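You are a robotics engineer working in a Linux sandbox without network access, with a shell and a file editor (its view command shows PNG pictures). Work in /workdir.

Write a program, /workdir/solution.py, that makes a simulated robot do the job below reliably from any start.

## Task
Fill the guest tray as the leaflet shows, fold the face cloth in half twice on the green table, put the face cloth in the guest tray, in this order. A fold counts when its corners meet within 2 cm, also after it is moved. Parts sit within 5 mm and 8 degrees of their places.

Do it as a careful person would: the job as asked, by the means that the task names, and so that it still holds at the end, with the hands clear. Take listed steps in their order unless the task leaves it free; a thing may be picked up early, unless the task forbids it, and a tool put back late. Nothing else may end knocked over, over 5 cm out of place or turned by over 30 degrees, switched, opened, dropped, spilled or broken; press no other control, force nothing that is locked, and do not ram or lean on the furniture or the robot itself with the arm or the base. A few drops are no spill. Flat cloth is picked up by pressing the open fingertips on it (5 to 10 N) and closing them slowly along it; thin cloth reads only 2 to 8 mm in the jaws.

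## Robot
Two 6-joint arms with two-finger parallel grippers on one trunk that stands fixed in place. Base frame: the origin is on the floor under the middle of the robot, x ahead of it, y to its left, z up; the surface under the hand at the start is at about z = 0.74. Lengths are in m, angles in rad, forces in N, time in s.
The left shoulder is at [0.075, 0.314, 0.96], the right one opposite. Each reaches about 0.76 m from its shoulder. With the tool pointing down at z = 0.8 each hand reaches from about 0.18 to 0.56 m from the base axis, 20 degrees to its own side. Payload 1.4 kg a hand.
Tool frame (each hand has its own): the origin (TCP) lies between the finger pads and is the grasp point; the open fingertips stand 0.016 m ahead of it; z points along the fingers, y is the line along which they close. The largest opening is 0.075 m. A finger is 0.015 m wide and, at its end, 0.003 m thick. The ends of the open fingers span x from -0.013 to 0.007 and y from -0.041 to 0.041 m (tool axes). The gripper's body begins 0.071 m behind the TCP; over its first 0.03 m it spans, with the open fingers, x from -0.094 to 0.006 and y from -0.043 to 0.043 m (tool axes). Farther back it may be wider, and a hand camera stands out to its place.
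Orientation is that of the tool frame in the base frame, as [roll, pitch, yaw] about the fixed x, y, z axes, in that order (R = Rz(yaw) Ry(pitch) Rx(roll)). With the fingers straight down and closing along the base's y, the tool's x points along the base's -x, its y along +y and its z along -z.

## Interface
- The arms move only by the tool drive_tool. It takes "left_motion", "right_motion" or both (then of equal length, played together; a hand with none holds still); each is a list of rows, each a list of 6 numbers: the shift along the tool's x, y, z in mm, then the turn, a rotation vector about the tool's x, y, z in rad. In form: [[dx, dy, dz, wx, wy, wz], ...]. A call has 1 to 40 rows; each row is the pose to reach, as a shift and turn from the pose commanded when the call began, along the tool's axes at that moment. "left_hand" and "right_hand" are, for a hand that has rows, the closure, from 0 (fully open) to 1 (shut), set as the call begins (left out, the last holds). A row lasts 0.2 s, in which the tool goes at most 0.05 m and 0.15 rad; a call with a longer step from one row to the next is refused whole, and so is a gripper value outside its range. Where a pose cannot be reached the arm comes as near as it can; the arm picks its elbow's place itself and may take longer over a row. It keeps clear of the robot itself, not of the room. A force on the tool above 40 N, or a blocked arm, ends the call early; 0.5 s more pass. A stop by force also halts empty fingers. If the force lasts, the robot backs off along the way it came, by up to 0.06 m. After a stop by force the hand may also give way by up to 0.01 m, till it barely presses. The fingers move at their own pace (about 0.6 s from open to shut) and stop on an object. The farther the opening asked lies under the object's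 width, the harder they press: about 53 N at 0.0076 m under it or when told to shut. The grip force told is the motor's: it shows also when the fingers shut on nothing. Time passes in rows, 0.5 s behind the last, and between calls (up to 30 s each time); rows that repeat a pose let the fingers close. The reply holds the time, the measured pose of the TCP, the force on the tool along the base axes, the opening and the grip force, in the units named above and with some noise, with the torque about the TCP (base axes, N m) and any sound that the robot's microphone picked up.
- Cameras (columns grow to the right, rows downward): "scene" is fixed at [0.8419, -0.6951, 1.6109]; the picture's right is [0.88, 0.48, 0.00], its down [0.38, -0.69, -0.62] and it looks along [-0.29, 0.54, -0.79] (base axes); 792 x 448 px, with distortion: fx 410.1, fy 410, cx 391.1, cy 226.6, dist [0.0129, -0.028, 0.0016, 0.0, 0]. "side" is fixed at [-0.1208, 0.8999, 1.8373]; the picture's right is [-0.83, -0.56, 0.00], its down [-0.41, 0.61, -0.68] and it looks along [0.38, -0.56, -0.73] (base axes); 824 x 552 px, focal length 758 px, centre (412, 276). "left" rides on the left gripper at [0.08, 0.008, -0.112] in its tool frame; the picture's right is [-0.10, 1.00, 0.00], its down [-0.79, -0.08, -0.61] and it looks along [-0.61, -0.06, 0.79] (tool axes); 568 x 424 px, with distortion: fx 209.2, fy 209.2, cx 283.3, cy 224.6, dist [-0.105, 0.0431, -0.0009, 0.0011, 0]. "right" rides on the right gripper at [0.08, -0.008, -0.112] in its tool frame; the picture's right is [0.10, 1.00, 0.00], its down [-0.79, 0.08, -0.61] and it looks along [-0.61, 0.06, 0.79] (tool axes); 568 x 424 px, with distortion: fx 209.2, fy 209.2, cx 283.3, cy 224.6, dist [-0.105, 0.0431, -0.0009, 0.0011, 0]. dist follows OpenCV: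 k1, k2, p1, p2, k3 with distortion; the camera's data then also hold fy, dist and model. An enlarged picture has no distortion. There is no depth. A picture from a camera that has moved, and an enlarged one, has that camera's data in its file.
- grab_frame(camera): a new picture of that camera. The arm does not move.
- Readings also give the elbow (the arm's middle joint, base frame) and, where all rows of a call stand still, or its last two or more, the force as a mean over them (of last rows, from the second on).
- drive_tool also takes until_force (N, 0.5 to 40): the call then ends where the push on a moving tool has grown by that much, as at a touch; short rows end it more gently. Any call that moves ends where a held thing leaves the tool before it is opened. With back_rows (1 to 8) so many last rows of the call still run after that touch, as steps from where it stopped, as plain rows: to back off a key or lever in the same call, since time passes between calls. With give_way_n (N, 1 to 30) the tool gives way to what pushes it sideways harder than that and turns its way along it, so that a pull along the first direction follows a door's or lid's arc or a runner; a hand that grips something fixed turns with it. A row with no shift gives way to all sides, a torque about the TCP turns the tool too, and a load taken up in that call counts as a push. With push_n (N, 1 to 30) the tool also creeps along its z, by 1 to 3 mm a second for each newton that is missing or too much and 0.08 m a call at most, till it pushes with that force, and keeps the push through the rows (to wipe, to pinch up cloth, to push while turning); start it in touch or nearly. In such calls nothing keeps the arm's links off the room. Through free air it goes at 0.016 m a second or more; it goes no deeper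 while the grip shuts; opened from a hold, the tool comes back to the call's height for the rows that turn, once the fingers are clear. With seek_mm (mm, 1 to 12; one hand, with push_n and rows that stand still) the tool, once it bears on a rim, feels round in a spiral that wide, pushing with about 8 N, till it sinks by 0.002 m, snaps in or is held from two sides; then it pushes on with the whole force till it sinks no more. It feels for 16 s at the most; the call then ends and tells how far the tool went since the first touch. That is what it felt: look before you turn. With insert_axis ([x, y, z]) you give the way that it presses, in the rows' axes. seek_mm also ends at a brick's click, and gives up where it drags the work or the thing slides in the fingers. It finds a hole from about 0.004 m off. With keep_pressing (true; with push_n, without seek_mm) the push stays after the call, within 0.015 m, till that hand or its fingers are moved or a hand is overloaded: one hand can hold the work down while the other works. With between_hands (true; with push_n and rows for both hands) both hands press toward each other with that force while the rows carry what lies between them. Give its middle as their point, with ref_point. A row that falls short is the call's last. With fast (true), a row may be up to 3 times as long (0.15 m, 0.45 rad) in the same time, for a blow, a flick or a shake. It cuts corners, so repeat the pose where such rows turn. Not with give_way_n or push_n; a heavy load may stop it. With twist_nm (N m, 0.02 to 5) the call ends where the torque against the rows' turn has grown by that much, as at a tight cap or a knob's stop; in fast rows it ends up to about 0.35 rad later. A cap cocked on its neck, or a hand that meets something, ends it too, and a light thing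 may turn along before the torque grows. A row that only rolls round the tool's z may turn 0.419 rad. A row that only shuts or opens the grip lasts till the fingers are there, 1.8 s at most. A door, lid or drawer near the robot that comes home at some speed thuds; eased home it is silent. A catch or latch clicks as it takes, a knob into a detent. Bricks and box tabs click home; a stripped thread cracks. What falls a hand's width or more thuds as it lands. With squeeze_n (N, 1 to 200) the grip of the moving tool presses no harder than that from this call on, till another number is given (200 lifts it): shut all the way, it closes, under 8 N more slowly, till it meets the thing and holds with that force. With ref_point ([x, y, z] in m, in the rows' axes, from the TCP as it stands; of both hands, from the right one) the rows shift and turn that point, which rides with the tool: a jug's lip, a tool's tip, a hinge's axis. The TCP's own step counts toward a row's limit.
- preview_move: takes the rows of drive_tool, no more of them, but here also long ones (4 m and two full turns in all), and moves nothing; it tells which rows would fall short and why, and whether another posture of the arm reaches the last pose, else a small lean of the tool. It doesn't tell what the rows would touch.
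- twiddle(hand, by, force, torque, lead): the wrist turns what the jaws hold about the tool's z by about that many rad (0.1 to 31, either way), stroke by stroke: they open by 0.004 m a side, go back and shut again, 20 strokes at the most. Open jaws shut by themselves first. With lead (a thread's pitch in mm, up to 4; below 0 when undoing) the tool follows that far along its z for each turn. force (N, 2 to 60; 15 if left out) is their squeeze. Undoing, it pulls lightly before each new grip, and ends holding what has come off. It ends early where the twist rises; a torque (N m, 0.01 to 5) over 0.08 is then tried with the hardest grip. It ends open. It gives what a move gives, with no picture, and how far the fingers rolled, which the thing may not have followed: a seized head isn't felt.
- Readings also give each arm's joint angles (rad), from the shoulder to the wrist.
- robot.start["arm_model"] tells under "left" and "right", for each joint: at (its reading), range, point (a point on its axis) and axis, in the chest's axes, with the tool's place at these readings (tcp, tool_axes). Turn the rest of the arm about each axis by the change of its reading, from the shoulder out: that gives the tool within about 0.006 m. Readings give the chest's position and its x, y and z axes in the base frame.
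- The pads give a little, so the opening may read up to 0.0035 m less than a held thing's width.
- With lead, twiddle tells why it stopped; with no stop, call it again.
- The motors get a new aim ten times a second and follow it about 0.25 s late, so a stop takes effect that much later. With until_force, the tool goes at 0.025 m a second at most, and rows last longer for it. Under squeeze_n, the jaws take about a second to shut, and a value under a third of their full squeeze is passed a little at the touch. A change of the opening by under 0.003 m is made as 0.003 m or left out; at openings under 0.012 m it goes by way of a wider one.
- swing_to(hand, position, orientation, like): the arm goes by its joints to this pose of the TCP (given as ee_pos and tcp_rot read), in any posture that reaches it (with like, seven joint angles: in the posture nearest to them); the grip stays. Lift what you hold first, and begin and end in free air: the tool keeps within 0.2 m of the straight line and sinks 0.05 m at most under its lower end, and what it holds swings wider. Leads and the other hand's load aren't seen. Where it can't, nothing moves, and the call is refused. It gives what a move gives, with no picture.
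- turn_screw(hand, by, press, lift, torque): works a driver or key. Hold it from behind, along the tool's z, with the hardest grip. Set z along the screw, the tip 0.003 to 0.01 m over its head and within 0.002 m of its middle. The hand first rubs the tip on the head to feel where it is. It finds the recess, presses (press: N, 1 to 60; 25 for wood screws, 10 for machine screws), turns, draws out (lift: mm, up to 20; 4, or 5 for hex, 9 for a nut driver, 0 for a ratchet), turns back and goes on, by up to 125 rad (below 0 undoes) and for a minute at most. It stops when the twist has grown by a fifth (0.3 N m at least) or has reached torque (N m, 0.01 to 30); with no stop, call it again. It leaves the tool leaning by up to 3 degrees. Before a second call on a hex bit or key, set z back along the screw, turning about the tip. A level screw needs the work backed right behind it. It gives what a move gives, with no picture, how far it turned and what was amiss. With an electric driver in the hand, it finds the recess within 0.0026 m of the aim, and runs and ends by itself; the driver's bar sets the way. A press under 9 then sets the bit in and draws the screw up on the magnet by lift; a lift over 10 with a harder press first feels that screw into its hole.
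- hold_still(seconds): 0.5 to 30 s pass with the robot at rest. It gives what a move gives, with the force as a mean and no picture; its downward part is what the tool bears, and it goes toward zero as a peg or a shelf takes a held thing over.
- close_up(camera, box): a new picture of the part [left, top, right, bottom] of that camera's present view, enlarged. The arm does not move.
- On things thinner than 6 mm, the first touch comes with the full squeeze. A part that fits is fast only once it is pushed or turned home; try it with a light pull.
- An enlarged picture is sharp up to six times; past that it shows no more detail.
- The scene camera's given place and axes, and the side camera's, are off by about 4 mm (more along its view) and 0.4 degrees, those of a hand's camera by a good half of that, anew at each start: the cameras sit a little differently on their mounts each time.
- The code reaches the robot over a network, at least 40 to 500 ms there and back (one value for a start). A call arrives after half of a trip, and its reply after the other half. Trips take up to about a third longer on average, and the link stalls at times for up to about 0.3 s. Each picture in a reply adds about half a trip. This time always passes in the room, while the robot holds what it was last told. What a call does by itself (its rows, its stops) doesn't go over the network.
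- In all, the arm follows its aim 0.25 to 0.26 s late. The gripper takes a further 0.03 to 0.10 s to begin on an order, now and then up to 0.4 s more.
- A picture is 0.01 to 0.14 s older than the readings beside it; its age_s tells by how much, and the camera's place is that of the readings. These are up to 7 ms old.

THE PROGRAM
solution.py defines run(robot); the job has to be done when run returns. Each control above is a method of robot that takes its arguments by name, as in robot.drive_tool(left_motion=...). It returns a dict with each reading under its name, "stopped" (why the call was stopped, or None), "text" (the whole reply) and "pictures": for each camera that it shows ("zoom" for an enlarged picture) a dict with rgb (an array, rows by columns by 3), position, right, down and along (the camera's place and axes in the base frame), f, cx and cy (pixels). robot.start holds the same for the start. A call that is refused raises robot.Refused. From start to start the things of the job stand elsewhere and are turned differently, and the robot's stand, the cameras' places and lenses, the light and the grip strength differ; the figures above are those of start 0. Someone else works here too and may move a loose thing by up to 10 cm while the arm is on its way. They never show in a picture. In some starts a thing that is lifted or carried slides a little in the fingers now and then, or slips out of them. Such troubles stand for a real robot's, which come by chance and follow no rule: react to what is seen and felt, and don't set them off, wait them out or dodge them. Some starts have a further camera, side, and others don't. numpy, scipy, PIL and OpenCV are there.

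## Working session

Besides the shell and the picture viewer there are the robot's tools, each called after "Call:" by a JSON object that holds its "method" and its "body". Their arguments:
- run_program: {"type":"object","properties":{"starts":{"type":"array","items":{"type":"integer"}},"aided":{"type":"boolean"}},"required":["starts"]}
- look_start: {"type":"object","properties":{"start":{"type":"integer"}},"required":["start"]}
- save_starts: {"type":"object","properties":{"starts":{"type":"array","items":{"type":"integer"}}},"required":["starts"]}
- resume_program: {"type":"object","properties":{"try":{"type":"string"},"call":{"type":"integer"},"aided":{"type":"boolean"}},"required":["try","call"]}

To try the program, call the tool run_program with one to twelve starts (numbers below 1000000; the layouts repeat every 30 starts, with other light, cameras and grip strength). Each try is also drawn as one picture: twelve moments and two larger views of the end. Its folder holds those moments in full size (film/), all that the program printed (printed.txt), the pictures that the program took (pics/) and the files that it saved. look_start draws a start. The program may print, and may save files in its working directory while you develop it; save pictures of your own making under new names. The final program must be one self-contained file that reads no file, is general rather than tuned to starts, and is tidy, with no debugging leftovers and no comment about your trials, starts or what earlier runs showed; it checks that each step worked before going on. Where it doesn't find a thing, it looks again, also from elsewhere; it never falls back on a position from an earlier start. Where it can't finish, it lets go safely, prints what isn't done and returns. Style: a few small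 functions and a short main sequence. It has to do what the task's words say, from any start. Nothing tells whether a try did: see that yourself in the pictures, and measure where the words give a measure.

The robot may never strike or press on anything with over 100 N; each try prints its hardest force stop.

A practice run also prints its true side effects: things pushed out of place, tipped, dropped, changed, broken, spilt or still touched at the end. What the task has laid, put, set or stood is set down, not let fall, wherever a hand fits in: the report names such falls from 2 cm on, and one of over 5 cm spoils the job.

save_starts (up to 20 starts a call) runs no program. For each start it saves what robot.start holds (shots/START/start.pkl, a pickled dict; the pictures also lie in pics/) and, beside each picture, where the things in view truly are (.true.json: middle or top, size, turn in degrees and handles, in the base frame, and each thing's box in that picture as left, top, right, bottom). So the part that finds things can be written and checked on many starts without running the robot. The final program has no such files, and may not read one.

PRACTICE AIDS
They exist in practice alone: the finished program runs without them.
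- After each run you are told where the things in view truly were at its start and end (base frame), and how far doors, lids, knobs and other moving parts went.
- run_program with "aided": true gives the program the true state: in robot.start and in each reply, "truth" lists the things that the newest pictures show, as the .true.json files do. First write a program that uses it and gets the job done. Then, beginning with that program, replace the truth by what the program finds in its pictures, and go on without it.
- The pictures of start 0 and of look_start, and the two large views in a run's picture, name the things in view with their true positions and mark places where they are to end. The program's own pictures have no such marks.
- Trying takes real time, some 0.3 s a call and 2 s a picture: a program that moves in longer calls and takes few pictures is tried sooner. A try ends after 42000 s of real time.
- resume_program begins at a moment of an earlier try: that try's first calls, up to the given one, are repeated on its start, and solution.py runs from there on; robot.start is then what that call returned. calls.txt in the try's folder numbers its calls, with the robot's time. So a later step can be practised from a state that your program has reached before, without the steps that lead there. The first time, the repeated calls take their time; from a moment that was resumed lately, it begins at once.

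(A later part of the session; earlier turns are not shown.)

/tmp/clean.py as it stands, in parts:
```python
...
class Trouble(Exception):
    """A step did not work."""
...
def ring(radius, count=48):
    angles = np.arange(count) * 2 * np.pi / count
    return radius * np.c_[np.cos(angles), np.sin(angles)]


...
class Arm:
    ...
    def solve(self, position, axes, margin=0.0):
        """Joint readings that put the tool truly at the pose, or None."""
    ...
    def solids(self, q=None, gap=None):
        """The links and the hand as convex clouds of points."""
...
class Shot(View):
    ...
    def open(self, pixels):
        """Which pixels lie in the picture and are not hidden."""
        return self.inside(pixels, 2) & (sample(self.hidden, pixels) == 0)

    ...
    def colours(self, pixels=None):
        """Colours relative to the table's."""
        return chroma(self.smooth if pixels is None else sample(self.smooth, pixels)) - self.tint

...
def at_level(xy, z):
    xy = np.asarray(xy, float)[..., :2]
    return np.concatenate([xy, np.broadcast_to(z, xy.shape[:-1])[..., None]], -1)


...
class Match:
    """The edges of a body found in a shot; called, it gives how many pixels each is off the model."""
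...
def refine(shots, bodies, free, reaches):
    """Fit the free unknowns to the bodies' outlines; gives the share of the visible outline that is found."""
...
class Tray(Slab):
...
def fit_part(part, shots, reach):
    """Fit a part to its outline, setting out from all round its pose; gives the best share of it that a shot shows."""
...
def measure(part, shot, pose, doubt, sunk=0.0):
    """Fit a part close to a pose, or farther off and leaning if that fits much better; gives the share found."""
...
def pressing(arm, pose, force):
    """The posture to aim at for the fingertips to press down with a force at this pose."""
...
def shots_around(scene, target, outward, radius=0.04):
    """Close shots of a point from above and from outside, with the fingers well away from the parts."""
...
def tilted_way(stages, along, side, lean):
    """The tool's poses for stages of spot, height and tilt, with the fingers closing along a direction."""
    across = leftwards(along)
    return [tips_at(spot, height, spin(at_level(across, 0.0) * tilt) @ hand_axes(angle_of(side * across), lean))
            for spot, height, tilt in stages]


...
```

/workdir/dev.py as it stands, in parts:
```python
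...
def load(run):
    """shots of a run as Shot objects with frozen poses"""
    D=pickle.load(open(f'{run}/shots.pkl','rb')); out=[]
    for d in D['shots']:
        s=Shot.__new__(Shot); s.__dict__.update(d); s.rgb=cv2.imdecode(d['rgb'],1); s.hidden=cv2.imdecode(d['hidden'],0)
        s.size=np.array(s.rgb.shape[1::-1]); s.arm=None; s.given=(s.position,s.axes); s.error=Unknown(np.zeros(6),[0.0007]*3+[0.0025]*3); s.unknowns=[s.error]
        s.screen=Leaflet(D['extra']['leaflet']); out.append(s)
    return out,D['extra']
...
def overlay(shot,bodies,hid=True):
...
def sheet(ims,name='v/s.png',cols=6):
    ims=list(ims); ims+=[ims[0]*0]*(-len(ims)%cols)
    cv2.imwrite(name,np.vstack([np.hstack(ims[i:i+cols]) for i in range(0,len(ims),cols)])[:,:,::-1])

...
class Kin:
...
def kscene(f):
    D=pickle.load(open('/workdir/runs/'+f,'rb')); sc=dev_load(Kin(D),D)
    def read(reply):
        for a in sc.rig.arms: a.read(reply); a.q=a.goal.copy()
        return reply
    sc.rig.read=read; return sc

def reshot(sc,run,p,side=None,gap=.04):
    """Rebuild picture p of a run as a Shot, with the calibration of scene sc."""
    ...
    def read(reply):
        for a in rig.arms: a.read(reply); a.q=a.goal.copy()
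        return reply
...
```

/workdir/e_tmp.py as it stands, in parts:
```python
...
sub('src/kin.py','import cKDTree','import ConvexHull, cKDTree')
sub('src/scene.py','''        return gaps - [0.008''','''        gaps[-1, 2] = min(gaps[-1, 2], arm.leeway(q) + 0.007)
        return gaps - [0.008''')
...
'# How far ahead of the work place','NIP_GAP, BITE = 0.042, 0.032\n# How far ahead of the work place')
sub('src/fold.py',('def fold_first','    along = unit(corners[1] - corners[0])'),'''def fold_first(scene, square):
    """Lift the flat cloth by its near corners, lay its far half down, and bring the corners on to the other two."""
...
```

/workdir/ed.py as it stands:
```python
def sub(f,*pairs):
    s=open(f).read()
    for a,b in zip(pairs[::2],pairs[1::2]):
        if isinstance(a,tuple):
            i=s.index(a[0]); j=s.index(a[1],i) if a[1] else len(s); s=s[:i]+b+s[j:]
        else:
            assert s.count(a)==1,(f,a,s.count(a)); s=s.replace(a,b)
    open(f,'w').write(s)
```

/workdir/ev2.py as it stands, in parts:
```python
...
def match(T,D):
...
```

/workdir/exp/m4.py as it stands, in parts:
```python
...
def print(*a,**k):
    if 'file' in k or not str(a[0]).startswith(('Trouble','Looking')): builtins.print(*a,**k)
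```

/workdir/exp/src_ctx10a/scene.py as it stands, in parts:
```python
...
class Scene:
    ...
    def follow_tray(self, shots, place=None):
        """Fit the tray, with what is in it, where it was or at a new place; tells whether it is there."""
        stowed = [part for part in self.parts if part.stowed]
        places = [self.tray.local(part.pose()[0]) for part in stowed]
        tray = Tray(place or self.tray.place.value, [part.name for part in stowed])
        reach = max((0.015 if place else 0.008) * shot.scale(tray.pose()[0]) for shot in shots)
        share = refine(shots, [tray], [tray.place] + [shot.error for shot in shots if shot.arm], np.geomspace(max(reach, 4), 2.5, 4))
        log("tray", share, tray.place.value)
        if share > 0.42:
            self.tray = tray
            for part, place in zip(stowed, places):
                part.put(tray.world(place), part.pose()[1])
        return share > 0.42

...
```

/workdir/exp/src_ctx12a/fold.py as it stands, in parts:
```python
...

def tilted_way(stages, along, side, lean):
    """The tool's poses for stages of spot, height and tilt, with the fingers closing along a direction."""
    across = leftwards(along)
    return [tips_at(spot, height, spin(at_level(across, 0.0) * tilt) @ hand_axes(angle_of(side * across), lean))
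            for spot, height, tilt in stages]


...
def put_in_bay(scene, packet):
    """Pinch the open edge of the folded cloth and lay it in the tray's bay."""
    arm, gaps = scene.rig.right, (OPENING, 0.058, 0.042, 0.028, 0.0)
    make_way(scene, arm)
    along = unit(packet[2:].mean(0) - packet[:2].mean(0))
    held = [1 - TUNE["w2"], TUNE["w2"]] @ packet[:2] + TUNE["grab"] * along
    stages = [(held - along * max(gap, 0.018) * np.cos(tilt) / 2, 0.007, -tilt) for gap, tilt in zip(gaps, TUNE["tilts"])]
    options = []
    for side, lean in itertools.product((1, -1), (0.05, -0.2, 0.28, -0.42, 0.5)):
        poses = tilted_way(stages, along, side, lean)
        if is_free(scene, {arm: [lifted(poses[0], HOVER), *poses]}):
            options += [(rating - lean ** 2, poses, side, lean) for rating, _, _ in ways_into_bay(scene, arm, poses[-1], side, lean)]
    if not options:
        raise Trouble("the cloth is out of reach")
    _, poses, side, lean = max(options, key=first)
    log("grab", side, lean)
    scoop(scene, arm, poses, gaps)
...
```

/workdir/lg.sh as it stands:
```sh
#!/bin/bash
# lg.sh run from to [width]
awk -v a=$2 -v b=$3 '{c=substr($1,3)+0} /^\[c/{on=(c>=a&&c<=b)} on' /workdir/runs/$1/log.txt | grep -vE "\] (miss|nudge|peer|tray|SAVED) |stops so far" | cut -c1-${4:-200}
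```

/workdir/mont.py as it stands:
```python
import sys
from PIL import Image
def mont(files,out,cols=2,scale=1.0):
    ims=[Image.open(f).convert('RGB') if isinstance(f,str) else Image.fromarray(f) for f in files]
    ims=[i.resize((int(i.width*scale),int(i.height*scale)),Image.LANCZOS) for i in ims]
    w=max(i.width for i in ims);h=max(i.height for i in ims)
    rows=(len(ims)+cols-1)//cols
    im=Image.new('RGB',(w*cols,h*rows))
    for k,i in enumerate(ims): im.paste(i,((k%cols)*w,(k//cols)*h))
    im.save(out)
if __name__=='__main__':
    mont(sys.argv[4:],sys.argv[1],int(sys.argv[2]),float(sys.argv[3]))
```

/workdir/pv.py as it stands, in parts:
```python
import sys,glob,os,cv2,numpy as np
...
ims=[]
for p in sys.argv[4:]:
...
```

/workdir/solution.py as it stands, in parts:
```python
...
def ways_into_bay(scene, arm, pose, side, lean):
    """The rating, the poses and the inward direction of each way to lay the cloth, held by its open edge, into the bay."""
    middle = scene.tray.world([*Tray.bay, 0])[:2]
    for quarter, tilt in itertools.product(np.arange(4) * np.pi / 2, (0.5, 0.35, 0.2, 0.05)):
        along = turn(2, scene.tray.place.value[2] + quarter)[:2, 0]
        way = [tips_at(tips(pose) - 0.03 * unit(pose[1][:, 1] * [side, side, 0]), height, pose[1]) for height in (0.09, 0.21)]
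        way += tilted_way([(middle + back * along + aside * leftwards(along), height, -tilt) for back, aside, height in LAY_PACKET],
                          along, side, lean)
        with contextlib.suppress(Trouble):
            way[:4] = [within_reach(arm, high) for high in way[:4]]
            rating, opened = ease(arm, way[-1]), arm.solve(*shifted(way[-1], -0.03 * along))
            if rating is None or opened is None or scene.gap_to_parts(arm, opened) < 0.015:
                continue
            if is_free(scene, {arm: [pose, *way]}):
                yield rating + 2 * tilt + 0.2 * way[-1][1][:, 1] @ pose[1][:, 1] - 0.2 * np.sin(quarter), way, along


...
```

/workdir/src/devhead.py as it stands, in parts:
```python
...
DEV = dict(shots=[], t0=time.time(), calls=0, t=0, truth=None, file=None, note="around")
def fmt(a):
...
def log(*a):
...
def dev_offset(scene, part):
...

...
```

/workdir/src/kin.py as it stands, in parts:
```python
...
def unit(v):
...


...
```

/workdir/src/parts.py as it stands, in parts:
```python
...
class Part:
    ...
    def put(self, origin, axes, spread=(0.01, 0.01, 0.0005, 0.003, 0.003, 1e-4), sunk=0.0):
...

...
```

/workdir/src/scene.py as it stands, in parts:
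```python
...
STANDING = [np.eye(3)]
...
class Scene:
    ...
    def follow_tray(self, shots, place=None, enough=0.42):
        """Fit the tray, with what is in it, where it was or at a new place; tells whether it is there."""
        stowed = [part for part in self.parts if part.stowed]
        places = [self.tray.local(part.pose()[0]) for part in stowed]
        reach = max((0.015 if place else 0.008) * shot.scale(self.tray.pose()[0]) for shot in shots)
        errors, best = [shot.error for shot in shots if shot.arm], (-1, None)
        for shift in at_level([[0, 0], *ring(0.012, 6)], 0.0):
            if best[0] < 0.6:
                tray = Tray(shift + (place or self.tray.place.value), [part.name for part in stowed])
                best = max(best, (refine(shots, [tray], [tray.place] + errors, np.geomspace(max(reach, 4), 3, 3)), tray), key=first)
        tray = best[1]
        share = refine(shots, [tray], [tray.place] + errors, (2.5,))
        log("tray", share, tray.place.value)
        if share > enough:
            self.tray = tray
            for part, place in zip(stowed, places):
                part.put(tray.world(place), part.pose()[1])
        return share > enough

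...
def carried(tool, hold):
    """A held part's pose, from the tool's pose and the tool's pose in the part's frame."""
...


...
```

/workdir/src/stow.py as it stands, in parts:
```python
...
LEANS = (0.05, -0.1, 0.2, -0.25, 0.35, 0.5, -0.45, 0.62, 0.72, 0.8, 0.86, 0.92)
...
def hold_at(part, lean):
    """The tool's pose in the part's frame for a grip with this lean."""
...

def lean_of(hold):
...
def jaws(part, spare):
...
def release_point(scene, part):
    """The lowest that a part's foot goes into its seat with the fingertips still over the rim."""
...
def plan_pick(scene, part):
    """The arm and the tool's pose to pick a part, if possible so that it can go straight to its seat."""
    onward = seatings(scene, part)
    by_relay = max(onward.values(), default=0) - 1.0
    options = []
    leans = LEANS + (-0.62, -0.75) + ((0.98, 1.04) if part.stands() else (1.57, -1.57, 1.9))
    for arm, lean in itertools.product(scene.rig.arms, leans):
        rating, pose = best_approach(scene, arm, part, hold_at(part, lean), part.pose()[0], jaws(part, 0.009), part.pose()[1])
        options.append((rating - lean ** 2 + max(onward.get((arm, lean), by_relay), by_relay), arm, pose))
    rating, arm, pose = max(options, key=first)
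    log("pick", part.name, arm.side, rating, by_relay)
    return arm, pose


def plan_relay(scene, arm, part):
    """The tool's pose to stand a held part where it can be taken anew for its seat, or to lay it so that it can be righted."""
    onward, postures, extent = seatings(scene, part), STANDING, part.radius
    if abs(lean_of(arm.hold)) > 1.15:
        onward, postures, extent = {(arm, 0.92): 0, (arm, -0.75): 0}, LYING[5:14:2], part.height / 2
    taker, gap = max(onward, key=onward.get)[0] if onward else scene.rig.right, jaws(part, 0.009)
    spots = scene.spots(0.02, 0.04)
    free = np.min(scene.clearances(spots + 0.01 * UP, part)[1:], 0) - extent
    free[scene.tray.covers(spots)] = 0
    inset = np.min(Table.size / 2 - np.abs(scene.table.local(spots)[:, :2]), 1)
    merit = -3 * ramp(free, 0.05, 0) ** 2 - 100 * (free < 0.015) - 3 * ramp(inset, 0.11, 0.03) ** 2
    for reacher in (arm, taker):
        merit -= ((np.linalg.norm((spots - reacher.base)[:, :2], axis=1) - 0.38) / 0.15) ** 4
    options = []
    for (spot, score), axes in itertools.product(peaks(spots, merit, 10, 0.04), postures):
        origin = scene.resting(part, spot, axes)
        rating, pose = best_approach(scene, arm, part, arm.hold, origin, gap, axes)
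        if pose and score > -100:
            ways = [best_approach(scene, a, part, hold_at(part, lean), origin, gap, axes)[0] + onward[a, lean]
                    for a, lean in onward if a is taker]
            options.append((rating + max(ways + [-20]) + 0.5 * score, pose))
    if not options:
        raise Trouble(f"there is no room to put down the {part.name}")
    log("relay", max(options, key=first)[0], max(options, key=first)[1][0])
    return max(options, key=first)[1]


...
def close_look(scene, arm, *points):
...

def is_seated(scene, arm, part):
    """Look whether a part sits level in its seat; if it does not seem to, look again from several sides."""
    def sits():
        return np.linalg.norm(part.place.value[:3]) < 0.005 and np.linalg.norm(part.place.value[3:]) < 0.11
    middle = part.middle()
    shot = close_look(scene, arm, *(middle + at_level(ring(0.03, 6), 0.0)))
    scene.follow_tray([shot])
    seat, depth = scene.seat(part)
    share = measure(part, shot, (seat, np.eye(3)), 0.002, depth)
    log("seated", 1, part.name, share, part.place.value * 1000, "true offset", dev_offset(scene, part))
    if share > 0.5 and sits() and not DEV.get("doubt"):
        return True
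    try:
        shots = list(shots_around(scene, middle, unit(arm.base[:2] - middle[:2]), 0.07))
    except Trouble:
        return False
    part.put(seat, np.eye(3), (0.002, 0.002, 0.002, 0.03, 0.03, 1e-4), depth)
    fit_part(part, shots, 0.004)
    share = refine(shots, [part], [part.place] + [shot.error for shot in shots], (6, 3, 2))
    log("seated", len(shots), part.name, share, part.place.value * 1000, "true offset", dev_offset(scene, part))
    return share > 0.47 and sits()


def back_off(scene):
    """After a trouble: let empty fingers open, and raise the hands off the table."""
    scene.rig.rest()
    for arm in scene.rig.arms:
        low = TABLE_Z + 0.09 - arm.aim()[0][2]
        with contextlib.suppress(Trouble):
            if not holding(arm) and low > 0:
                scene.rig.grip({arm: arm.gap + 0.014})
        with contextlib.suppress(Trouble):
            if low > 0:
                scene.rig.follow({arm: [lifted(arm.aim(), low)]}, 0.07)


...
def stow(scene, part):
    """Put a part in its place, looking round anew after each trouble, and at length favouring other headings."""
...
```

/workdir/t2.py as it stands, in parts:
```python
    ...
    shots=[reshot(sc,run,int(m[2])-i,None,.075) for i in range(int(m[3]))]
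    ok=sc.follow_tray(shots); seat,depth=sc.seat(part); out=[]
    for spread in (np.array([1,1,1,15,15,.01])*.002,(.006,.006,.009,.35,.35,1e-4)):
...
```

```bash
cd /workdir && cat > t4.py <<'E'
import glob,re,collections,numpy as np
R=collections.defaultdict(list)
for f in sorted(glob.glob('runs/06[689]_*/log.txt')+glob.glob('runs/07*/log.txt')):
    g=None
    for l in open(f):
        if '] grab' in l: g=l.split('] grab')[1].strip(); F=[]; R[g].append(F)
        elif g and '] scoop' in l: v=[eval(x) for x in re.findall(r'\[[-\d][^\]]*\]',l)]; F.append([v[0][1],v[1][2]])
        elif '] TROUBLE' in l or '] carried' in l: g=None
for g,v in sorted(R.items()):
    w=np.array([x for x in v if len(x)==4]); print(g,len(v),len(w),np.median(w,0).round().T.tolist(),w[:,:,1].max())
E
python3 t4.py; ./lg.sh 070_start66 415 428 | grep "scoop" | cut -c1-130; cat > t5.py <<'E'
exec(open('/workdir/dev.py').read())
sc=kscene('070_start66/packet414.pkl'); a=sc.rig.right
for lean in (.05,.28,.5):
  for pose in tilted_way([(np.array([.416,.043+d]),.007,-t) for d,t in ((0,.19),(.016,.33),(.03,.6))],np.array([0,1.]),-1,lean):
    q=a.solve(*pose); print(lean,q.round(2),(pressing(a,pose,8)-q).round(3),[round((s[:,2].min()-.74)*1000) for s in a.solids(q,.03)])
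E
python3 t5.py; python3 -c "
import pickle; print(pickle.load(open('/workdir/shots/0/start.pkl','rb'))['arm_model']['right']['range'])"
```

```text
-1 -0.2 2 2 [[-8.0, -13.0, -18.0, -11.0], [6.0, 7.0, 9.0, 4.0]] 9.2
-1 0.05 47 47 [[-10.0, -14.0, -17.0, -9.0], [7.0, 8.0, 10.0, 4.0]] 11.2
-1 0.28 5 5 [[-11.0, -15.0, -19.0, -12.0], [8.0, 9.0, 12.0, 3.0]] 12.9
-1 0.5 10 2 [[-14.0, -16.0, -18.0, -8.0], [14.0, 8.0, 21.0, 7.0]] 27.2
1 0.05 3 3 [[-9.0, -13.0, -18.0, -10.0], [6.0, 9.0, 12.0, 5.0]] 12.8
[c421 t960 p106] scoop 57.2 [-1.6471, -12.4746, 0.6317] [-0.9, -3.0, 17.3]
[c424 t964 p106] scoop 40.3 [-1.9153, -13.5318, 2.4932] [-1.7, -0.7, 3.9]
[c425 t965 p106] scoop 28.4 [-2.3359, -17.1883, 1.5767] [-4.6, -8.2, 19.9]
0.05 [0.66 1.11 1.01 0.9  1.43 0.68] [ 0.     0.042  0.021 -0.003  0.03  -0.005] [154, 199, 139, 10, 3, 37, 30, 62, 53, 79, 117, 132, 119]
0.05 [0.64 1.07 1.13 0.74 1.32 0.68] [ 0.     0.043  0.022  0.007  0.041 -0.008] [153, 190, 129, 12, 1, 38, 26, 62, 47, 69, 108, 125, 112]
0.05 [0.59 1.01 1.37 0.39 1.09 0.71] [-0.     0.043  0.023  0.022  0.059 -0.015] [152, 164, 102, 15, -3, 39, 17, 60, 33, 48, 86, 106, 94]
0.28 [0.71 0.91 1.4  0.53 1.59 0.74] [-0.     0.042  0.023  0.019  0.015 -0.005] [151, 199, 137, 9, 3, 35, 28, 59, 50, 75, 119, 110, 95]
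0.28 [0.69 0.89 1.49 0.37 1.49 0.76] [-0.     0.043  0.025  0.029  0.025 -0.008] [151, 190, 128, 11, 0, 37, 24, 60, 44, 66, 111, 104, 89]
0.28 [0.64 0.86 1.69 0.02 1.28 0.82] [-0.     0.043  0.026  0.046  0.041 -0.015] [151, 162, 102, 15, -4, 37, 16, 58, 31, 45, 91, 88, 74]
0.5 [0.77 0.8  1.67 0.22 1.77 0.78] [-0.     0.042  0.025  0.038 -0.002 -0.005] [151, 190, 128, 8, 2, 32, 25, 54, 45, 67, 114, 83, 68]
0.5 [0.76 0.79 1.74 0.07 1.67 0.82] [-0.     0.043  0.026  0.048  0.007 -0.008] [151, 181, 120, 10, -1, 34, 21, 55, 39, 58, 107, 78, 63]
0.5 [ 0.71  0.79  1.9  -0.28  1.48  0.9 ] [ 0.     0.044  0.027  0.065  0.022 -0.015] [151, 154, 97, 14, -5, 35, 13, 53, 26, 39, 87, 65, 51]
[[-2.58309, 3.01942], [-1.53589, 2.05949], [0.0, 0.0], [0.03491, 3.05433], [-1.53589, 1.53589], [0.03491, 3.10669], [-2.05949, 2.05949]]
```

```bash
cd /workdir && python3 - <<'E'
from ed import sub
sub('src/fold.py','for quarter, tilt in itertools.product(np.arange(4) * np.pi / 2, (0.5, 0.35, 0.2, 0.05)):','for quarter, tilt, more in itertools.product(np.arange(4) * np.pi / 2, (0.5, 0.35, 0.2, 0.05), (0, 0.2, 0.4, 0.6)):',
'''                          along, side, lean)
''','''                          along, side, lean + more)
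''','yield rating + 2 * tilt + 0.2','yield rating + 2 * (tilt - more) + 0.2',
'(0.05, -0.2, 0.28, -0.42, 0.5)):','(0.05, -0.2, 0.28)):')
E
grep "seated\|] pick\|] gripped\|] close\|locate soap\|] load" runs/070_start62/log.txt | grep -v "dish\|candle\|balm\|pot" | awk '{c=substr($1,3)+0} c<1000 && (c>500 || /seated/)' | cut -c1-160;  timeout 570 python3 dry5.py 'list(range(30))+[50,45,80,96]' | awk '/reach|room|way/ || !/\[0.5\] [56]/ || $(NF-5)<17 || $(NF-4)<17' | paste - -
```

```text
[c134 t229 p38] seated 1 soap 0.9394 [1.3383, -0.3099, 0.2859, -4.128, 8.8985, 0.0] true offset [[2.3, 0.6], foot, 12, tilt, 0]
[c152 t250 p44] seated 6 soap 0.8336 [0.9498, 0.224, 0.094, 0.2856, -0.777, 0.0002] true offset [[2.3, 0.6], foot, 12, tilt, 0]
[c505 t892 p144] seated 1 soap 0.5263 [2.8731, 3.5257, 0.9351, 7.1649, -209.7642, -0.0] true offset [[2.6, 0.3], foot, 12, tilt, 0]
[c523 t912 p150] seated 6 soap 0.2424 [0.687, 0.2627, -0.0431, -4.9859, -8.2237, -0.0001] true offset [[2.6, 0.3], foot, 12, tilt, 0]
[c664 t1117 p195] pick soap right -1.9 -1.4793
[c666 t1124 p196] close soap 0.8947 [11.8012, 3.2349, -0.8727] true [[-0.7, -1.4, -0.2], 0]
[c669 t1130 p196] gripped 0.0539 [-0.003, 0.0, 0.0274]
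[c688 t1163 p203] locate soap 1.6576 [0.4424, -0.225, 0.7532] [-0.0076, 0.0033, 1.0] [0.441, -0.227, 0.766]
[c688 t1163 p203] pick soap right -3.8803 -1.4793
[c690 t1171 p204] close soap 0.6083 [-1.6208, -0.5879, -1.5506] true [[0.3, -1.5, 0.3], 0]
[c692 t1177 p204] gripped 0.054 [-0.0068, 0.0, 0.0281]
[c711 t1211 p211] locate soap 1.6199 [0.4425, -0.225, 0.7523] [-0.0039, 0.0022, 1.0] [0.441, -0.227, 0.766]
[c711 t1211 p211] pick soap left -inf -1.4793
[c727 t1240 p218] locate soap 1.6655 [0.4429, -0.2248, 0.7527] [-0.0046, 0.0014, 1.0] [0.441, -0.227, 0.766]
[c727 t1240 p218] pick soap left -inf -1.4793
[c743 t1269 p225] locate soap 1.6474 [0.4431, -0.2251, 0.753] [-0.005, 0.0008, 1.0] [0.441, -0.227, 0.766]
[c743 t1269 p225] pick soap left -inf -0.9317
[c759 t1297 p232] locate soap 1.6471 [0.4427, -0.2254, 0.7537] [-0.005, -0.0001, 1.0] [0.441, -0.227, 0.766]
[c759 t1297 p232] pick soap right -1.2735 -1.0435
[c761 t1303 p233] close soap 0.9735 [-0.6767, 0.2023, -1.4137] true [[-1.0, -1.8, -0.3], 0]
[c763 t1308 p233] gripped 0.0552 [-0.0023, 0.0, 0.0298]
[c782 t1340 p240] locate soap 1.6393 [0.4428, -0.2249, 0.7533] [-0.005, -0.0005, 1.0] [0.441, -0.227, 0.766]
[c782 t1340 p240] pick soap right -2.6218 -0.883
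[c784 t1349 p241] close soap 0.6667 [-0.1339, -0.2104, -2.0519] true [[-1.5, -1.9, 0.7], 0]
[c786 t1355 p241] gripped 0.0545 [-0.0068, 0.0, 0.0268]
[c805 t1389 p248] locate soap 1.6633 [0.4434, -0.225, 0.7525] [-0.0026, 0.0002, 1.0] [0.441, -0.227, 0.766]
[c805 t1389 p248] pick soap left -inf -1.1029
[c821 t1418 p255] locate soap 1.6388 [0.4431, -0.2246, 0.7529] [-0.0028, -0.0006, 1.0] [0.441, -0.227, 0.766]
[c821 t1418 p255] pick soap left -inf -0.9248
[c837 t1446 p262] locate soap 1.6013 [0.4432, -0.2245, 0.7532] [-0.003, -0.0014, 1.0] [0.441, -0.227, 0.766]
[c837 t1446 p262] pick soap right -3.3603 -0.9052
[c839 t1454 p263] close soap 0.6891 [-0.7742, -0.3618, -2.6763] true [[-1.4, -2.1, 1.4], 0]
[c841 t1460 p263] gripped 0.0535 [-0.0067, 0.0, 0.0271]
[c860 t1495 p270] locate soap 1.5895 [0.4433, -0.2242, 0.7519] [-0.0011, -0.0002, 1.0] [0.441, -0.226, 0.766]
[c860 t1495 p270] pick soap left -inf -1.2953
[c876 t1523 p277] locate soap 1.6204 [0.4433, -0.2237, 0.7524] [-0.0014, -0.0006, 1.0] [0.441, -0.226, 0.766]
[c876 t1523 p277] pick soap left -inf -0.8854
[c892 t1552 p284] locate soap 1.6516 [0.4435, -0.2236, 0.7529] [-0.0013, -0.001, 1.0] [0.441, -0.226, 0.766]
[c895 t1557 p284] pick soap left -inf -1.4793
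[c911 t1586 p291] locate soap 1.6559 [0.4433, -0.2237, 0.7528] [-0.0019, -0.0014, 1.0] [0.441, -0.226, 0.766]
[c911 t1586 p291] pick soap left -inf -1.4793
[c927 t1615 p298] locate soap 1.6343 [0.4433, -0.2237, 0.7532] [-0.0023, -0.0017, 1.0] [0.441, -0.226, 0.766]
[c927 t1615 p298] pick soap right -4.2106 -1.4793
[c929 t1623 p299] close soap 0.7059 [0.2984, -0.5577, -1.4447] true [[-2.5, -1.7, 0.2], 0]
[c934 t1632 p299] gripped 0.0419 [-0.0057, 0.0, 0.029]
5 [-1.  1.] 47 29 [0.5] 4 ['r100'] [2]	6 [-1.  1.] 45 30 [0.05] 4 ['r100'] [1]
15 [-1.  1.] 45 30 [0.05] 4 ['r100'] [1]	25 [-1.  1.] 50 25 [0.2] 6 ['r100'] [1]
50 the cloth is out of reach	45 [-1.  1.] 28 30 [0.05] 4 ['r100'] [1]
80 [-1.  1.] 28 32 [0.05] 4 ['r100'] [1]	96 [-1.  1.] 45 30 [0.05] 4 ['r100'] [1]
```

```bash
cd /workdir && python3 pv.py 070_start62 4 400 38 44 144 145 147 150 196 299; ./lg.sh 070_start62 503 507 | cut -c1-160
```

```text
[c503 t884 p143] C3 6 right [[544.0, -219.3, 760.4], [538.4, -207.4, 767.3], [534.4, -216.9, 751.7]]
[c503 t884 p143] ACCEPT [[[0.2, 0.7], foot, 6, tilt, 0], [[2.2, 0.7], foot, 12, tilt, 0], [[-1.8, 1.6], foot, 6, tilt, 0], [[0.0, 2.2], foot, 6, tilt, 0], [[-1.
[c505 t892 p144] seated 1 soap 0.5263 [2.8731, 3.5257, 0.9351, 7.1649, -209.7642, -0.0] true offset [[2.6, 0.3], foot, 12, tilt, 0]
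```

View /workdir/v/s.png

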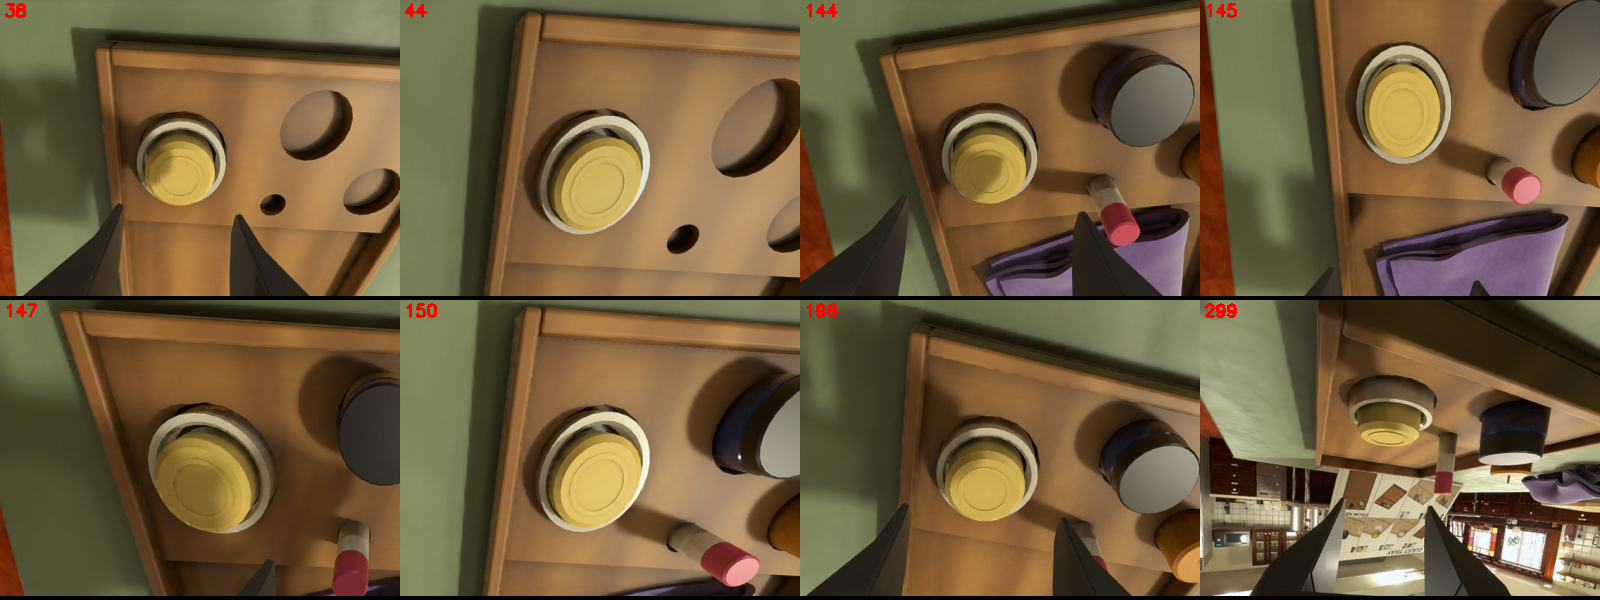

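```bash
cd /workdir && grep "] tray" runs/070_start62/log.txt | awk '{c=substr($1,3)+0} c>470&&c<670' | cut -c1-60 | paste - -; cat > t1.py <<'E'
exec(open('/workdir/dev.py').read())
ims=[]
for run,p,pl in (('070_start62',144,[.522,-.146,1.797]),('069_start50',359,[.5055,-.1449,3.237]),('069_start50',178,[.505,-.1384,3.231])):
    f=sorted(glob.glob(f'runs/{run}/packet*.pkl'))[-1]
    sc=kscene(f[5:]); s=reshot(sc,run,p,'right',.075); t=Tray(pl,['dish','pot','candle','balm'])
    im=overlay(s,[t]); m=Match(s,t,25)
    for v in m.pixels: cv2.circle(im,tuple(v.round().astype(int)),2,(255,0,0),-1)
    ims.append(im); col={144:300,359:400,178:300}[p]
    print(np.c_[np.arange(10,200,5),s.colours(np.c_[[col]*38,np.arange(10,200,5)].astype(float))*100].round().astype(int)[{144:slice(0,14),359:slice(26,38),178:slice(0,0)}[p]].tolist())
sheet(ims,cols=3)
E
python3 t1.py
```

```text
[c471 t836 p132] tray 0.6857 [0.5228, -0.1425, 1.8054]	[c485 t858 p137] tray 0.8351 [0.5228, -0.1427, 1.807]
[c505 t892 p144] tray 0.5532 [0.5119, -0.1473, 1.8022]	[c525 t916 p151] tray 0.5 [0.5238, -0.1427, 1.8085]
[c545 t940 p158] tray 1.0 [0.5224, -0.1435, 1.8054]	[c565 t967 p165] tray 0.9643 [0.5218, -0.1433, 1.807]
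[c593 t1006 p174] tray 0.8571 [0.5227, -0.1428, 1.8067]	[c606 t1042 p175] tray 0.5147 [0.5231, -0.1438, 1.8054]
[c626 t1066 p182] tray 1.0 [0.5228, -0.143, 1.8069]	[c646 t1094 p189] tray 0.9123 [0.5222, -0.1426, 1.8068]
[[10, 0, 4, 3], [15, 0, 5, 2], [20, 0, 5, -8], [25, 5, -2, -56], [30, 12, -19, -113], [35, 13, -24, -129], [40, 18, -16, -90], [45, 20, -16, -69], [50, 37, -36, -73], [55, 43, -26, -20], [60, 40, -19, -5], [65, 40, -19, -4], [70, 40, -19, -4], [75, 39, -19, -2]]
[[140, 1, 7, 4], [145, 1, 6, 2], [150, 1, 6, 1], [155, 1, 6, -1], [160, 1, 6, -3], [165, 1, 5, -5], [170, 1, 6, -12], [175, 4, 4, -67], [180, 19, -24, -143], [185, 34, -48, -147], [190, 27, -28, -112], [195, 30, -35, -115]]
[]
```

View /workdir/v/s.png

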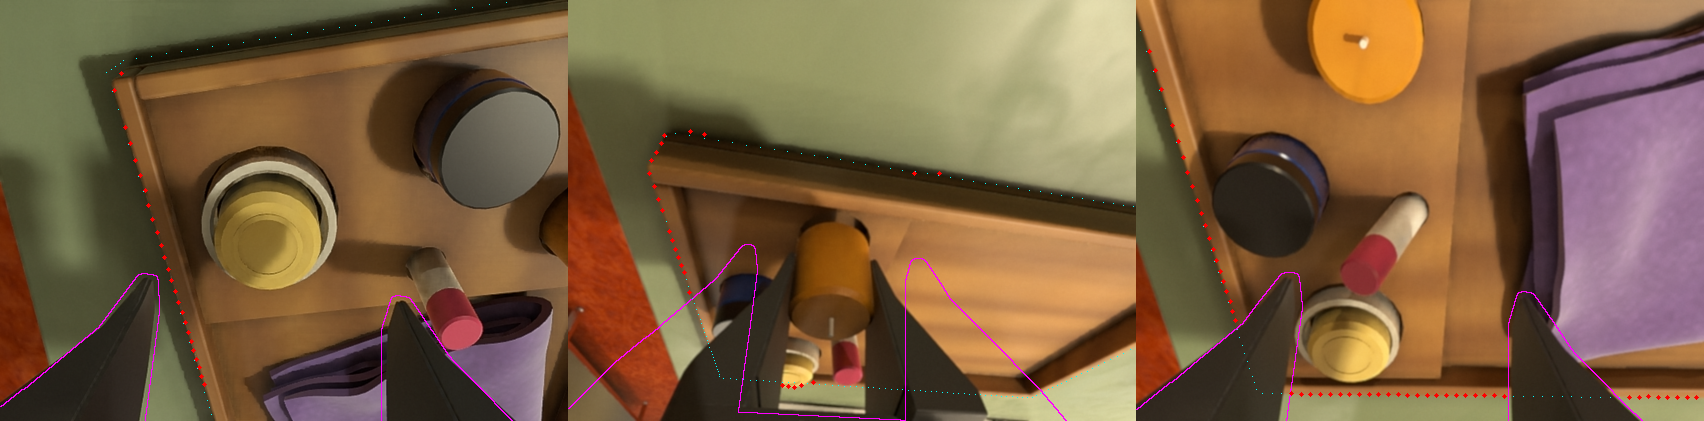

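```bash
cd /workdir && python3 - <<'E'
from ed import sub
sub('src/scene.py','''                tray = Tray(shift + (place or self.tray.place.value), [part.name for part in stowed])
''','''                tray = Tray(place or self.tray.place.value, [part.name for part in stowed])
                tray.place.value += shift
''')
sub('src/stow.py',('def is_seated','def back_off'),
'''def stands_in_seat(scene, part, shots):
    """Whether shots from several sides show a part upright and as low as it gets only in its seat."""
    (seat, depth), fits = scene.seat(part), []
    for lean, bonus in ((0.03, 0.1), (0.35, 0)):
        part.put(seat, np.eye(3), (0.005, 0.005, 0.003, lean, lean, 1e-4), depth)
        fit_part(part, shots, 0.004)
        share = refine(shots, [part], [part.place] + [shot.error for shot in shots], (6, 3, 2))
        fits.append((share + bonus, share, part.place))
    _, share, part.place = max(fits, key=first)
    log("seated", len(shots), part.name, share, part.place.value * 1000, "true offset", dev_offset(scene, part), [f[1] for f in fits])
    return share > 0.47 and np.linalg.norm(part.place.value / [0.014, 0.014, 0.006, 0.13, 0.13, 1]) < 1


def is_seated(scene, arm, part):
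    """Look whether a part sits level in its seat; if it does not seem to, look again from several sides."""
    middle = part.middle()
    shot = close_look(scene, arm, *(middle + at_level(ring(0.03, 6), 0.0)))
    scene.follow_tray([shot])
    seat, depth = scene.seat(part)
    share = measure(part, shot, (seat, np.eye(3)), 0.002, depth)
    log("seated", 1, part.name, share, part.place.value * 1000, "true offset", dev_offset(scene, part))
    if share > 0.5 and np.all(np.linalg.norm(part.place.value.reshape(2, 3), axis=1) < [0.005, 0.11]) and not DEV.get("doubt"):
        return True
    with contextlib.suppress(Trouble):
        return stands_in_seat(scene, part, list(shots_around(scene, middle, unit(arm.base[:2] - middle[:2]), 0.07)))
    return False


''',
'''    options = []
    leans = LEANS + (-0.62''','''    (origin, axes), options = part.pose(), []
    if np.linalg.norm(origin - scene.seat(part)[0]) < 0.015:
        origin[2] = max(origin[2], release_point(scene, part)[2])
    leans = LEANS + (-0.62''',
'hold_at(part, lean), part.pose()[0], jaws(part, 0.009), part.pose()[1])','hold_at(part, lean), origin, jaws(part, 0.009), axes)',
'def plan_relay(scene, arm, part):','def plan_relay(scene, arm, part, lying=False):',
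'    if abs(lean_of(arm.hold)) > 1.15:','    if lying or abs(lean_of(arm.hold)) > 1.15:',
'''    if not options:
        raise Trouble(f"there is no room to put''','''    if not options and postures is STANDING:
        return plan_relay(scene, arm, part, lying=True)
    if not options:
        raise Trouble(f"there is no room to put''')
s=open('t2.py').read()
i=s.index("    ok=sc.follow_tray"); s=s[:i]+"""    out=[]; globals()['log']=lambda *a:out.append(a); ok=stands_in_seat(sc,part,shots); o=out[-1]
    if not ok or int(m[9])>2 or o[3]<.56: print(run[9:],m[1],m[3],m[4],'tilt',m[9],ok,fmt(np.round(o[-1],2)),fmt(o[4].round()),flush=True)
"""
open('t2.py','w').write(s)
E
(timeout 560 python3 t2.py 069_start41 069_start50 069_start36 070_start62 > /tmp/a.txt 2>&1 & timeout 560 python3 t2.py 069_start3 069_start13 069_start52 069_start9 069_start44 > /tmp/b.txt 2>&1; wait); cat /tmp/a.txt /tmp/b.txt
cat > t6.py <<'E'
exec(open('/workdir/dev.py').read())
sc=kscene(glob.glob('runs/070_start62/packet*.pkl')[0][5:]); a=sc.rig.right; p=sc.parts[1]; p.stowed=False; DEV['say']=True
print(plan_pick(sc,p)[1][0])
for lean in (-.75,-.62,.92,1.04):
    a.load=p; a.hold=hold_at(p,lean)
    try: print(lean,carried(plan_relay(sc,a,p),a.hold)[1][2,2])
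    except Trouble as t: print(lean,t)
E
python3 t6.py
```

```text
41 221 6 candle tilt 37 True [0.5, 0.56] [0.0, 1.0, -1.0, -3.0, 15.0, 0.0]
41 919 5 candle tilt 37 False [0.25, 0.29] [0.0, 3.0, -2.0, 12.0, 13.0, 0.0]
50 646 6 pot tilt 0 True [0.4, 0.54] [0.0, 1.0, 1.0, 38.0, 50.0, 0.0]
50 683 5 balm tilt 18 False [0.3, 0.84] [1.0, 3.0, 2.0, 307.0, 56.0, -0.0]
50 1078 6 candle tilt 23 False [0.2, 0.42] [-3.0, 2.0, 0.0, -125.0, -291.0, 0.0]
50 1092 4 balm tilt 18 False [0.27, 0.26] [-1.0, 2.0, 2.0, -56.0, 21.0, 0.0]
36 618 5 balm tilt 18 False [0.33, 0.34] [-1.0, -1.0, 0.0, 38.0, -6.0, 0.0]
62 523 6 soap tilt 0 False [0.35, 0.33] [4.0, 0.0, 1.0, -1.0, -4.0, 0.0]
62 543 6 pot tilt 0 False [0.43, 0.5] [-3.0, -1.0, 1.0, -12.0, -28.0, -0.0]
62 624 6 pot tilt 0 True [0.55, 0.59] [-2.0, 1.0, -1.0, 16.0, 8.0, 0.0]
3 549 4 pot tilt 0 True [0.54, 0.64] [1.0, -0.0, -0.0, 12.0, -7.0, 0.0]
3 589 6 balm tilt 14 False [0.36, 0.34] [-0.0, 1.0, -2.0, 7.0, -30.0, -0.0]
3 643 4 pot tilt 0 True [0.52, 0.54] [-0.0, 0.0, 1.0, 30.0, 16.0, -0.0]
13 952 5 pot tilt 0 False [0.45, 0.54] [1.0, 2.0, 2.0, 4.0, 14.0, 0.0]
13 1208 5 pot tilt 0 False [0.42, 0.47] [1.0, 1.0, 0.0, -42.0, 22.0, -0.0]
9 319 6 candle tilt 0 True [0.51, 0.54] [0.0, 0.0, -2.0, 8.0, -7.0, -0.0]
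9 643 6 candle tilt 0 True [0.48, 0.51] [-1.0, 0.0, -2.0, 6.0, -8.0, -0.0]
pick soap right -0.928 -1.4793
[ 0.4391 -0.2239  0.788 ]
relay -1.4891 [0.3568, 0.0159, 0.7677]
-0.75 1.0000000000000002
relay -0.5415 [0.3582, 0.0157, 0.7683]
-0.62 1.0
relay -0.6031 [0.355, 0.0054, 0.7649]
0.92 1.0
relay -0.0954 [0.3515, 0.0004, 0.7711]
1.04 4.546048756061944e-18
```

```bash
cd /workdir && grep "] open\|FLAT\|TROUBLE" runs/070_start75/log.txt | awk '{c=substr($1,3)+0} c>940' | python3 -c "
import sys,re
for l in sys.stdin:
    m=re.match(r'\[c(\d+) t\d+ p(\d+)\] open ([\d.]+) (\[.*?\]) (\[.*?\])',l)
    print(('p%s %.2f %s'%(m[2],float(m[3]),str([round(x*1000) for x in eval(m[5])]).replace(' ','') if float(m[3])>.8 else '')) if m else l.split(']')[1][:12],end='; ')
"
```

```text
 TROUBLE the; p229 0.45 ; p232 0.35 ; p235 0.46 ; p238 0.92 [32,6,5,7]; p241 0.92 [19,5,9,6]; p244 0.91 [16,5,10,4]; p247 0.84 [22,10,8,36]; p250 0.82 [7,18,5,3]; p253 0.81 [14,11,2,7]; p256 0.91 [16,31,6,7]; p259 0.92 [11,17,6,9]; p262 0.92 [13,15,5,9]; p265 0.92 [11,16,5,10]; p268 0.79 ; p271 0.90 [35,9,4,7]; p274 0.92 [15,10,6,6];  TROUBLE the; p277 0.92 [8,7,8,7];  FLAT [[[590;  TROUBLE the; p294 0.47 ; p297 0.41 ; p300 0.84 [13,8,10,22]; p303 0.90 [6,9,8,28]; p306 0.91 [5,10,7,7];  FLAT [[[585;  TROUBLE the; p325 0.45 ; p328 0.34 ; p331 0.70 ; p334 0.70 ; p337 0.91 [7,8,16,9]; p340 0.92 [9,7,6,6];  FLAT [[[306;  TROUBLE the; p348 0.48 ; p351 0.40 ; p354 0.45 ; p357 0.37 ; p360 0.42 ; p363 0.37 ; p366 0.37 ; p369 0.86 [26,13,6,43]; p372 0.91 [22,9,6,39]; p375 0.91 [23,11,6,35]; p378 0.91 [24,10,5,30]; p381 0.63 ; p384 0.26 ; p387 0.38 ; p390 0.31 ; p393 0.39 ;  TROUBLE the; p396 0.52 ; p399 0.62 ; p402 0.46 ; p405 0.55 ; p408 0.90 [54,12,3,5]; p411 0.37 ; p414 0.58 ; p417 0.58 ; p420 0.87 [14,7,6,8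]; p423 0.93 [26,12,7,5]; p426 0.91 [14,8,9,6]; p429 0.91 [16,8,10,4]; p432 0.91 [10,27,9,4]; p435 0.80 [8,8,1,7]; p438 0.88 [11,40,6,6]; p441 0.38 ;  TROUBLE the; 
```

```bash
cd /workdir && python3 - <<'E'
from ed import sub
sub('src/stow.py','for lean, bonus in ((0.03, 0.1), (0.35, 0)):','for lean in (0.35, 0.03):',
('        fits.append((share + bonus','\n\ndef is_seated'),
'''        fits.append((share, np.linalg.norm(part.place.value / [0.014, 0.014, 0.006, 0.13, 0.13, 1]) < 1))
    log("seated", len(shots), part.name, share, part.place.value * 1000, "true offset", dev_offset(scene, part), fits)
    return any(sits and share > max(0.44, max(fits)[0] - 0.1) for share, sits in fits)
''')
E
grep "] seen" runs/070_start75/log.txt | grep "p\(241\|244\|259\|265\|277\|375\|426\)\]" | cut -c1-140; python3 pv.py 070_start75 3 560 242 243 244 263 264 265 373 374 375; for f in runs/069_*/log.txt runs/070_*/log.txt; do echo -n "${f:5:11}: "; grep -B1 "] FLAT" $f | grep "] open" | awk '{printf "%.2f ",$5}'; grep -c "] open" $f; done
```

```text
[c1018 t2000 p241] seen [[[584, 327, 3], [290, 315, 3], [308, 56, 9], [577, 39, 3]], 0.96]
[c1034 t2026 p244] seen [[[545, 303, 3], [253, 268, 3], [289, 11, 10], [559, 15, 3]], 0.96]
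[c1122 t2232 p259] seen [[[290, 319, 9], [583, 325, 3], [580, 63, 6], [313, 31, 14]], 0.97]
[c1153 t2288 p265] seen [[[296, 300, 9], [589, 326, 3], [598, 67, 7], [340, 14, 14]], 0.97]
[c1225 t2447 p277] seen [[[590, 316, 3], [298, 325, 13], [290, 63, 15], [557, 27, 3]], 0.96]
[c1688 t3420 p375] seen [[[587, 359, 3], [343, 338, 3], [303, 116, 7], [571, 72, 3]], 0.95]
[c1991 t4086 p426] seen [[[580, 320, 3], [286, 311, 12], [300, 52, 12], [568, 32, 3]], 0.96]
069_start13: 0.93 0.94 0.93 0.94 0.92 0.94 50
069_start3/: 0.92 0.96 0.95 0.96 0.94 32
069_start36: 0.94 4
069_start41: 0.96 0.93 0.92 18
069_start44: 0.94 0.94 10
069_start50: 0.94 0.92 0.95 18
069_start52: 0.95 0.93 0.95 0.95 27
069_start9/: 0.94 4
070_start60: 0.95 0.95 11
070_start62: 0.93 4
070_start63: 0.92 0.94 8
070_start65: 0.93 0.94 0.95 0.94 0.93 33
070_start66: 0.95 0.94 0.95 0.94 0.94 0.93 0.95 0.95 60
070_start75: 0.94 0.95 0.95 0.93 0.92 0.91 0.92 89
070_start85: 0.92 0.94 0.95 0.95 0.94 0.94 0.93 0.94 0.93 0.95 62
070_start88: 0.94 13
```

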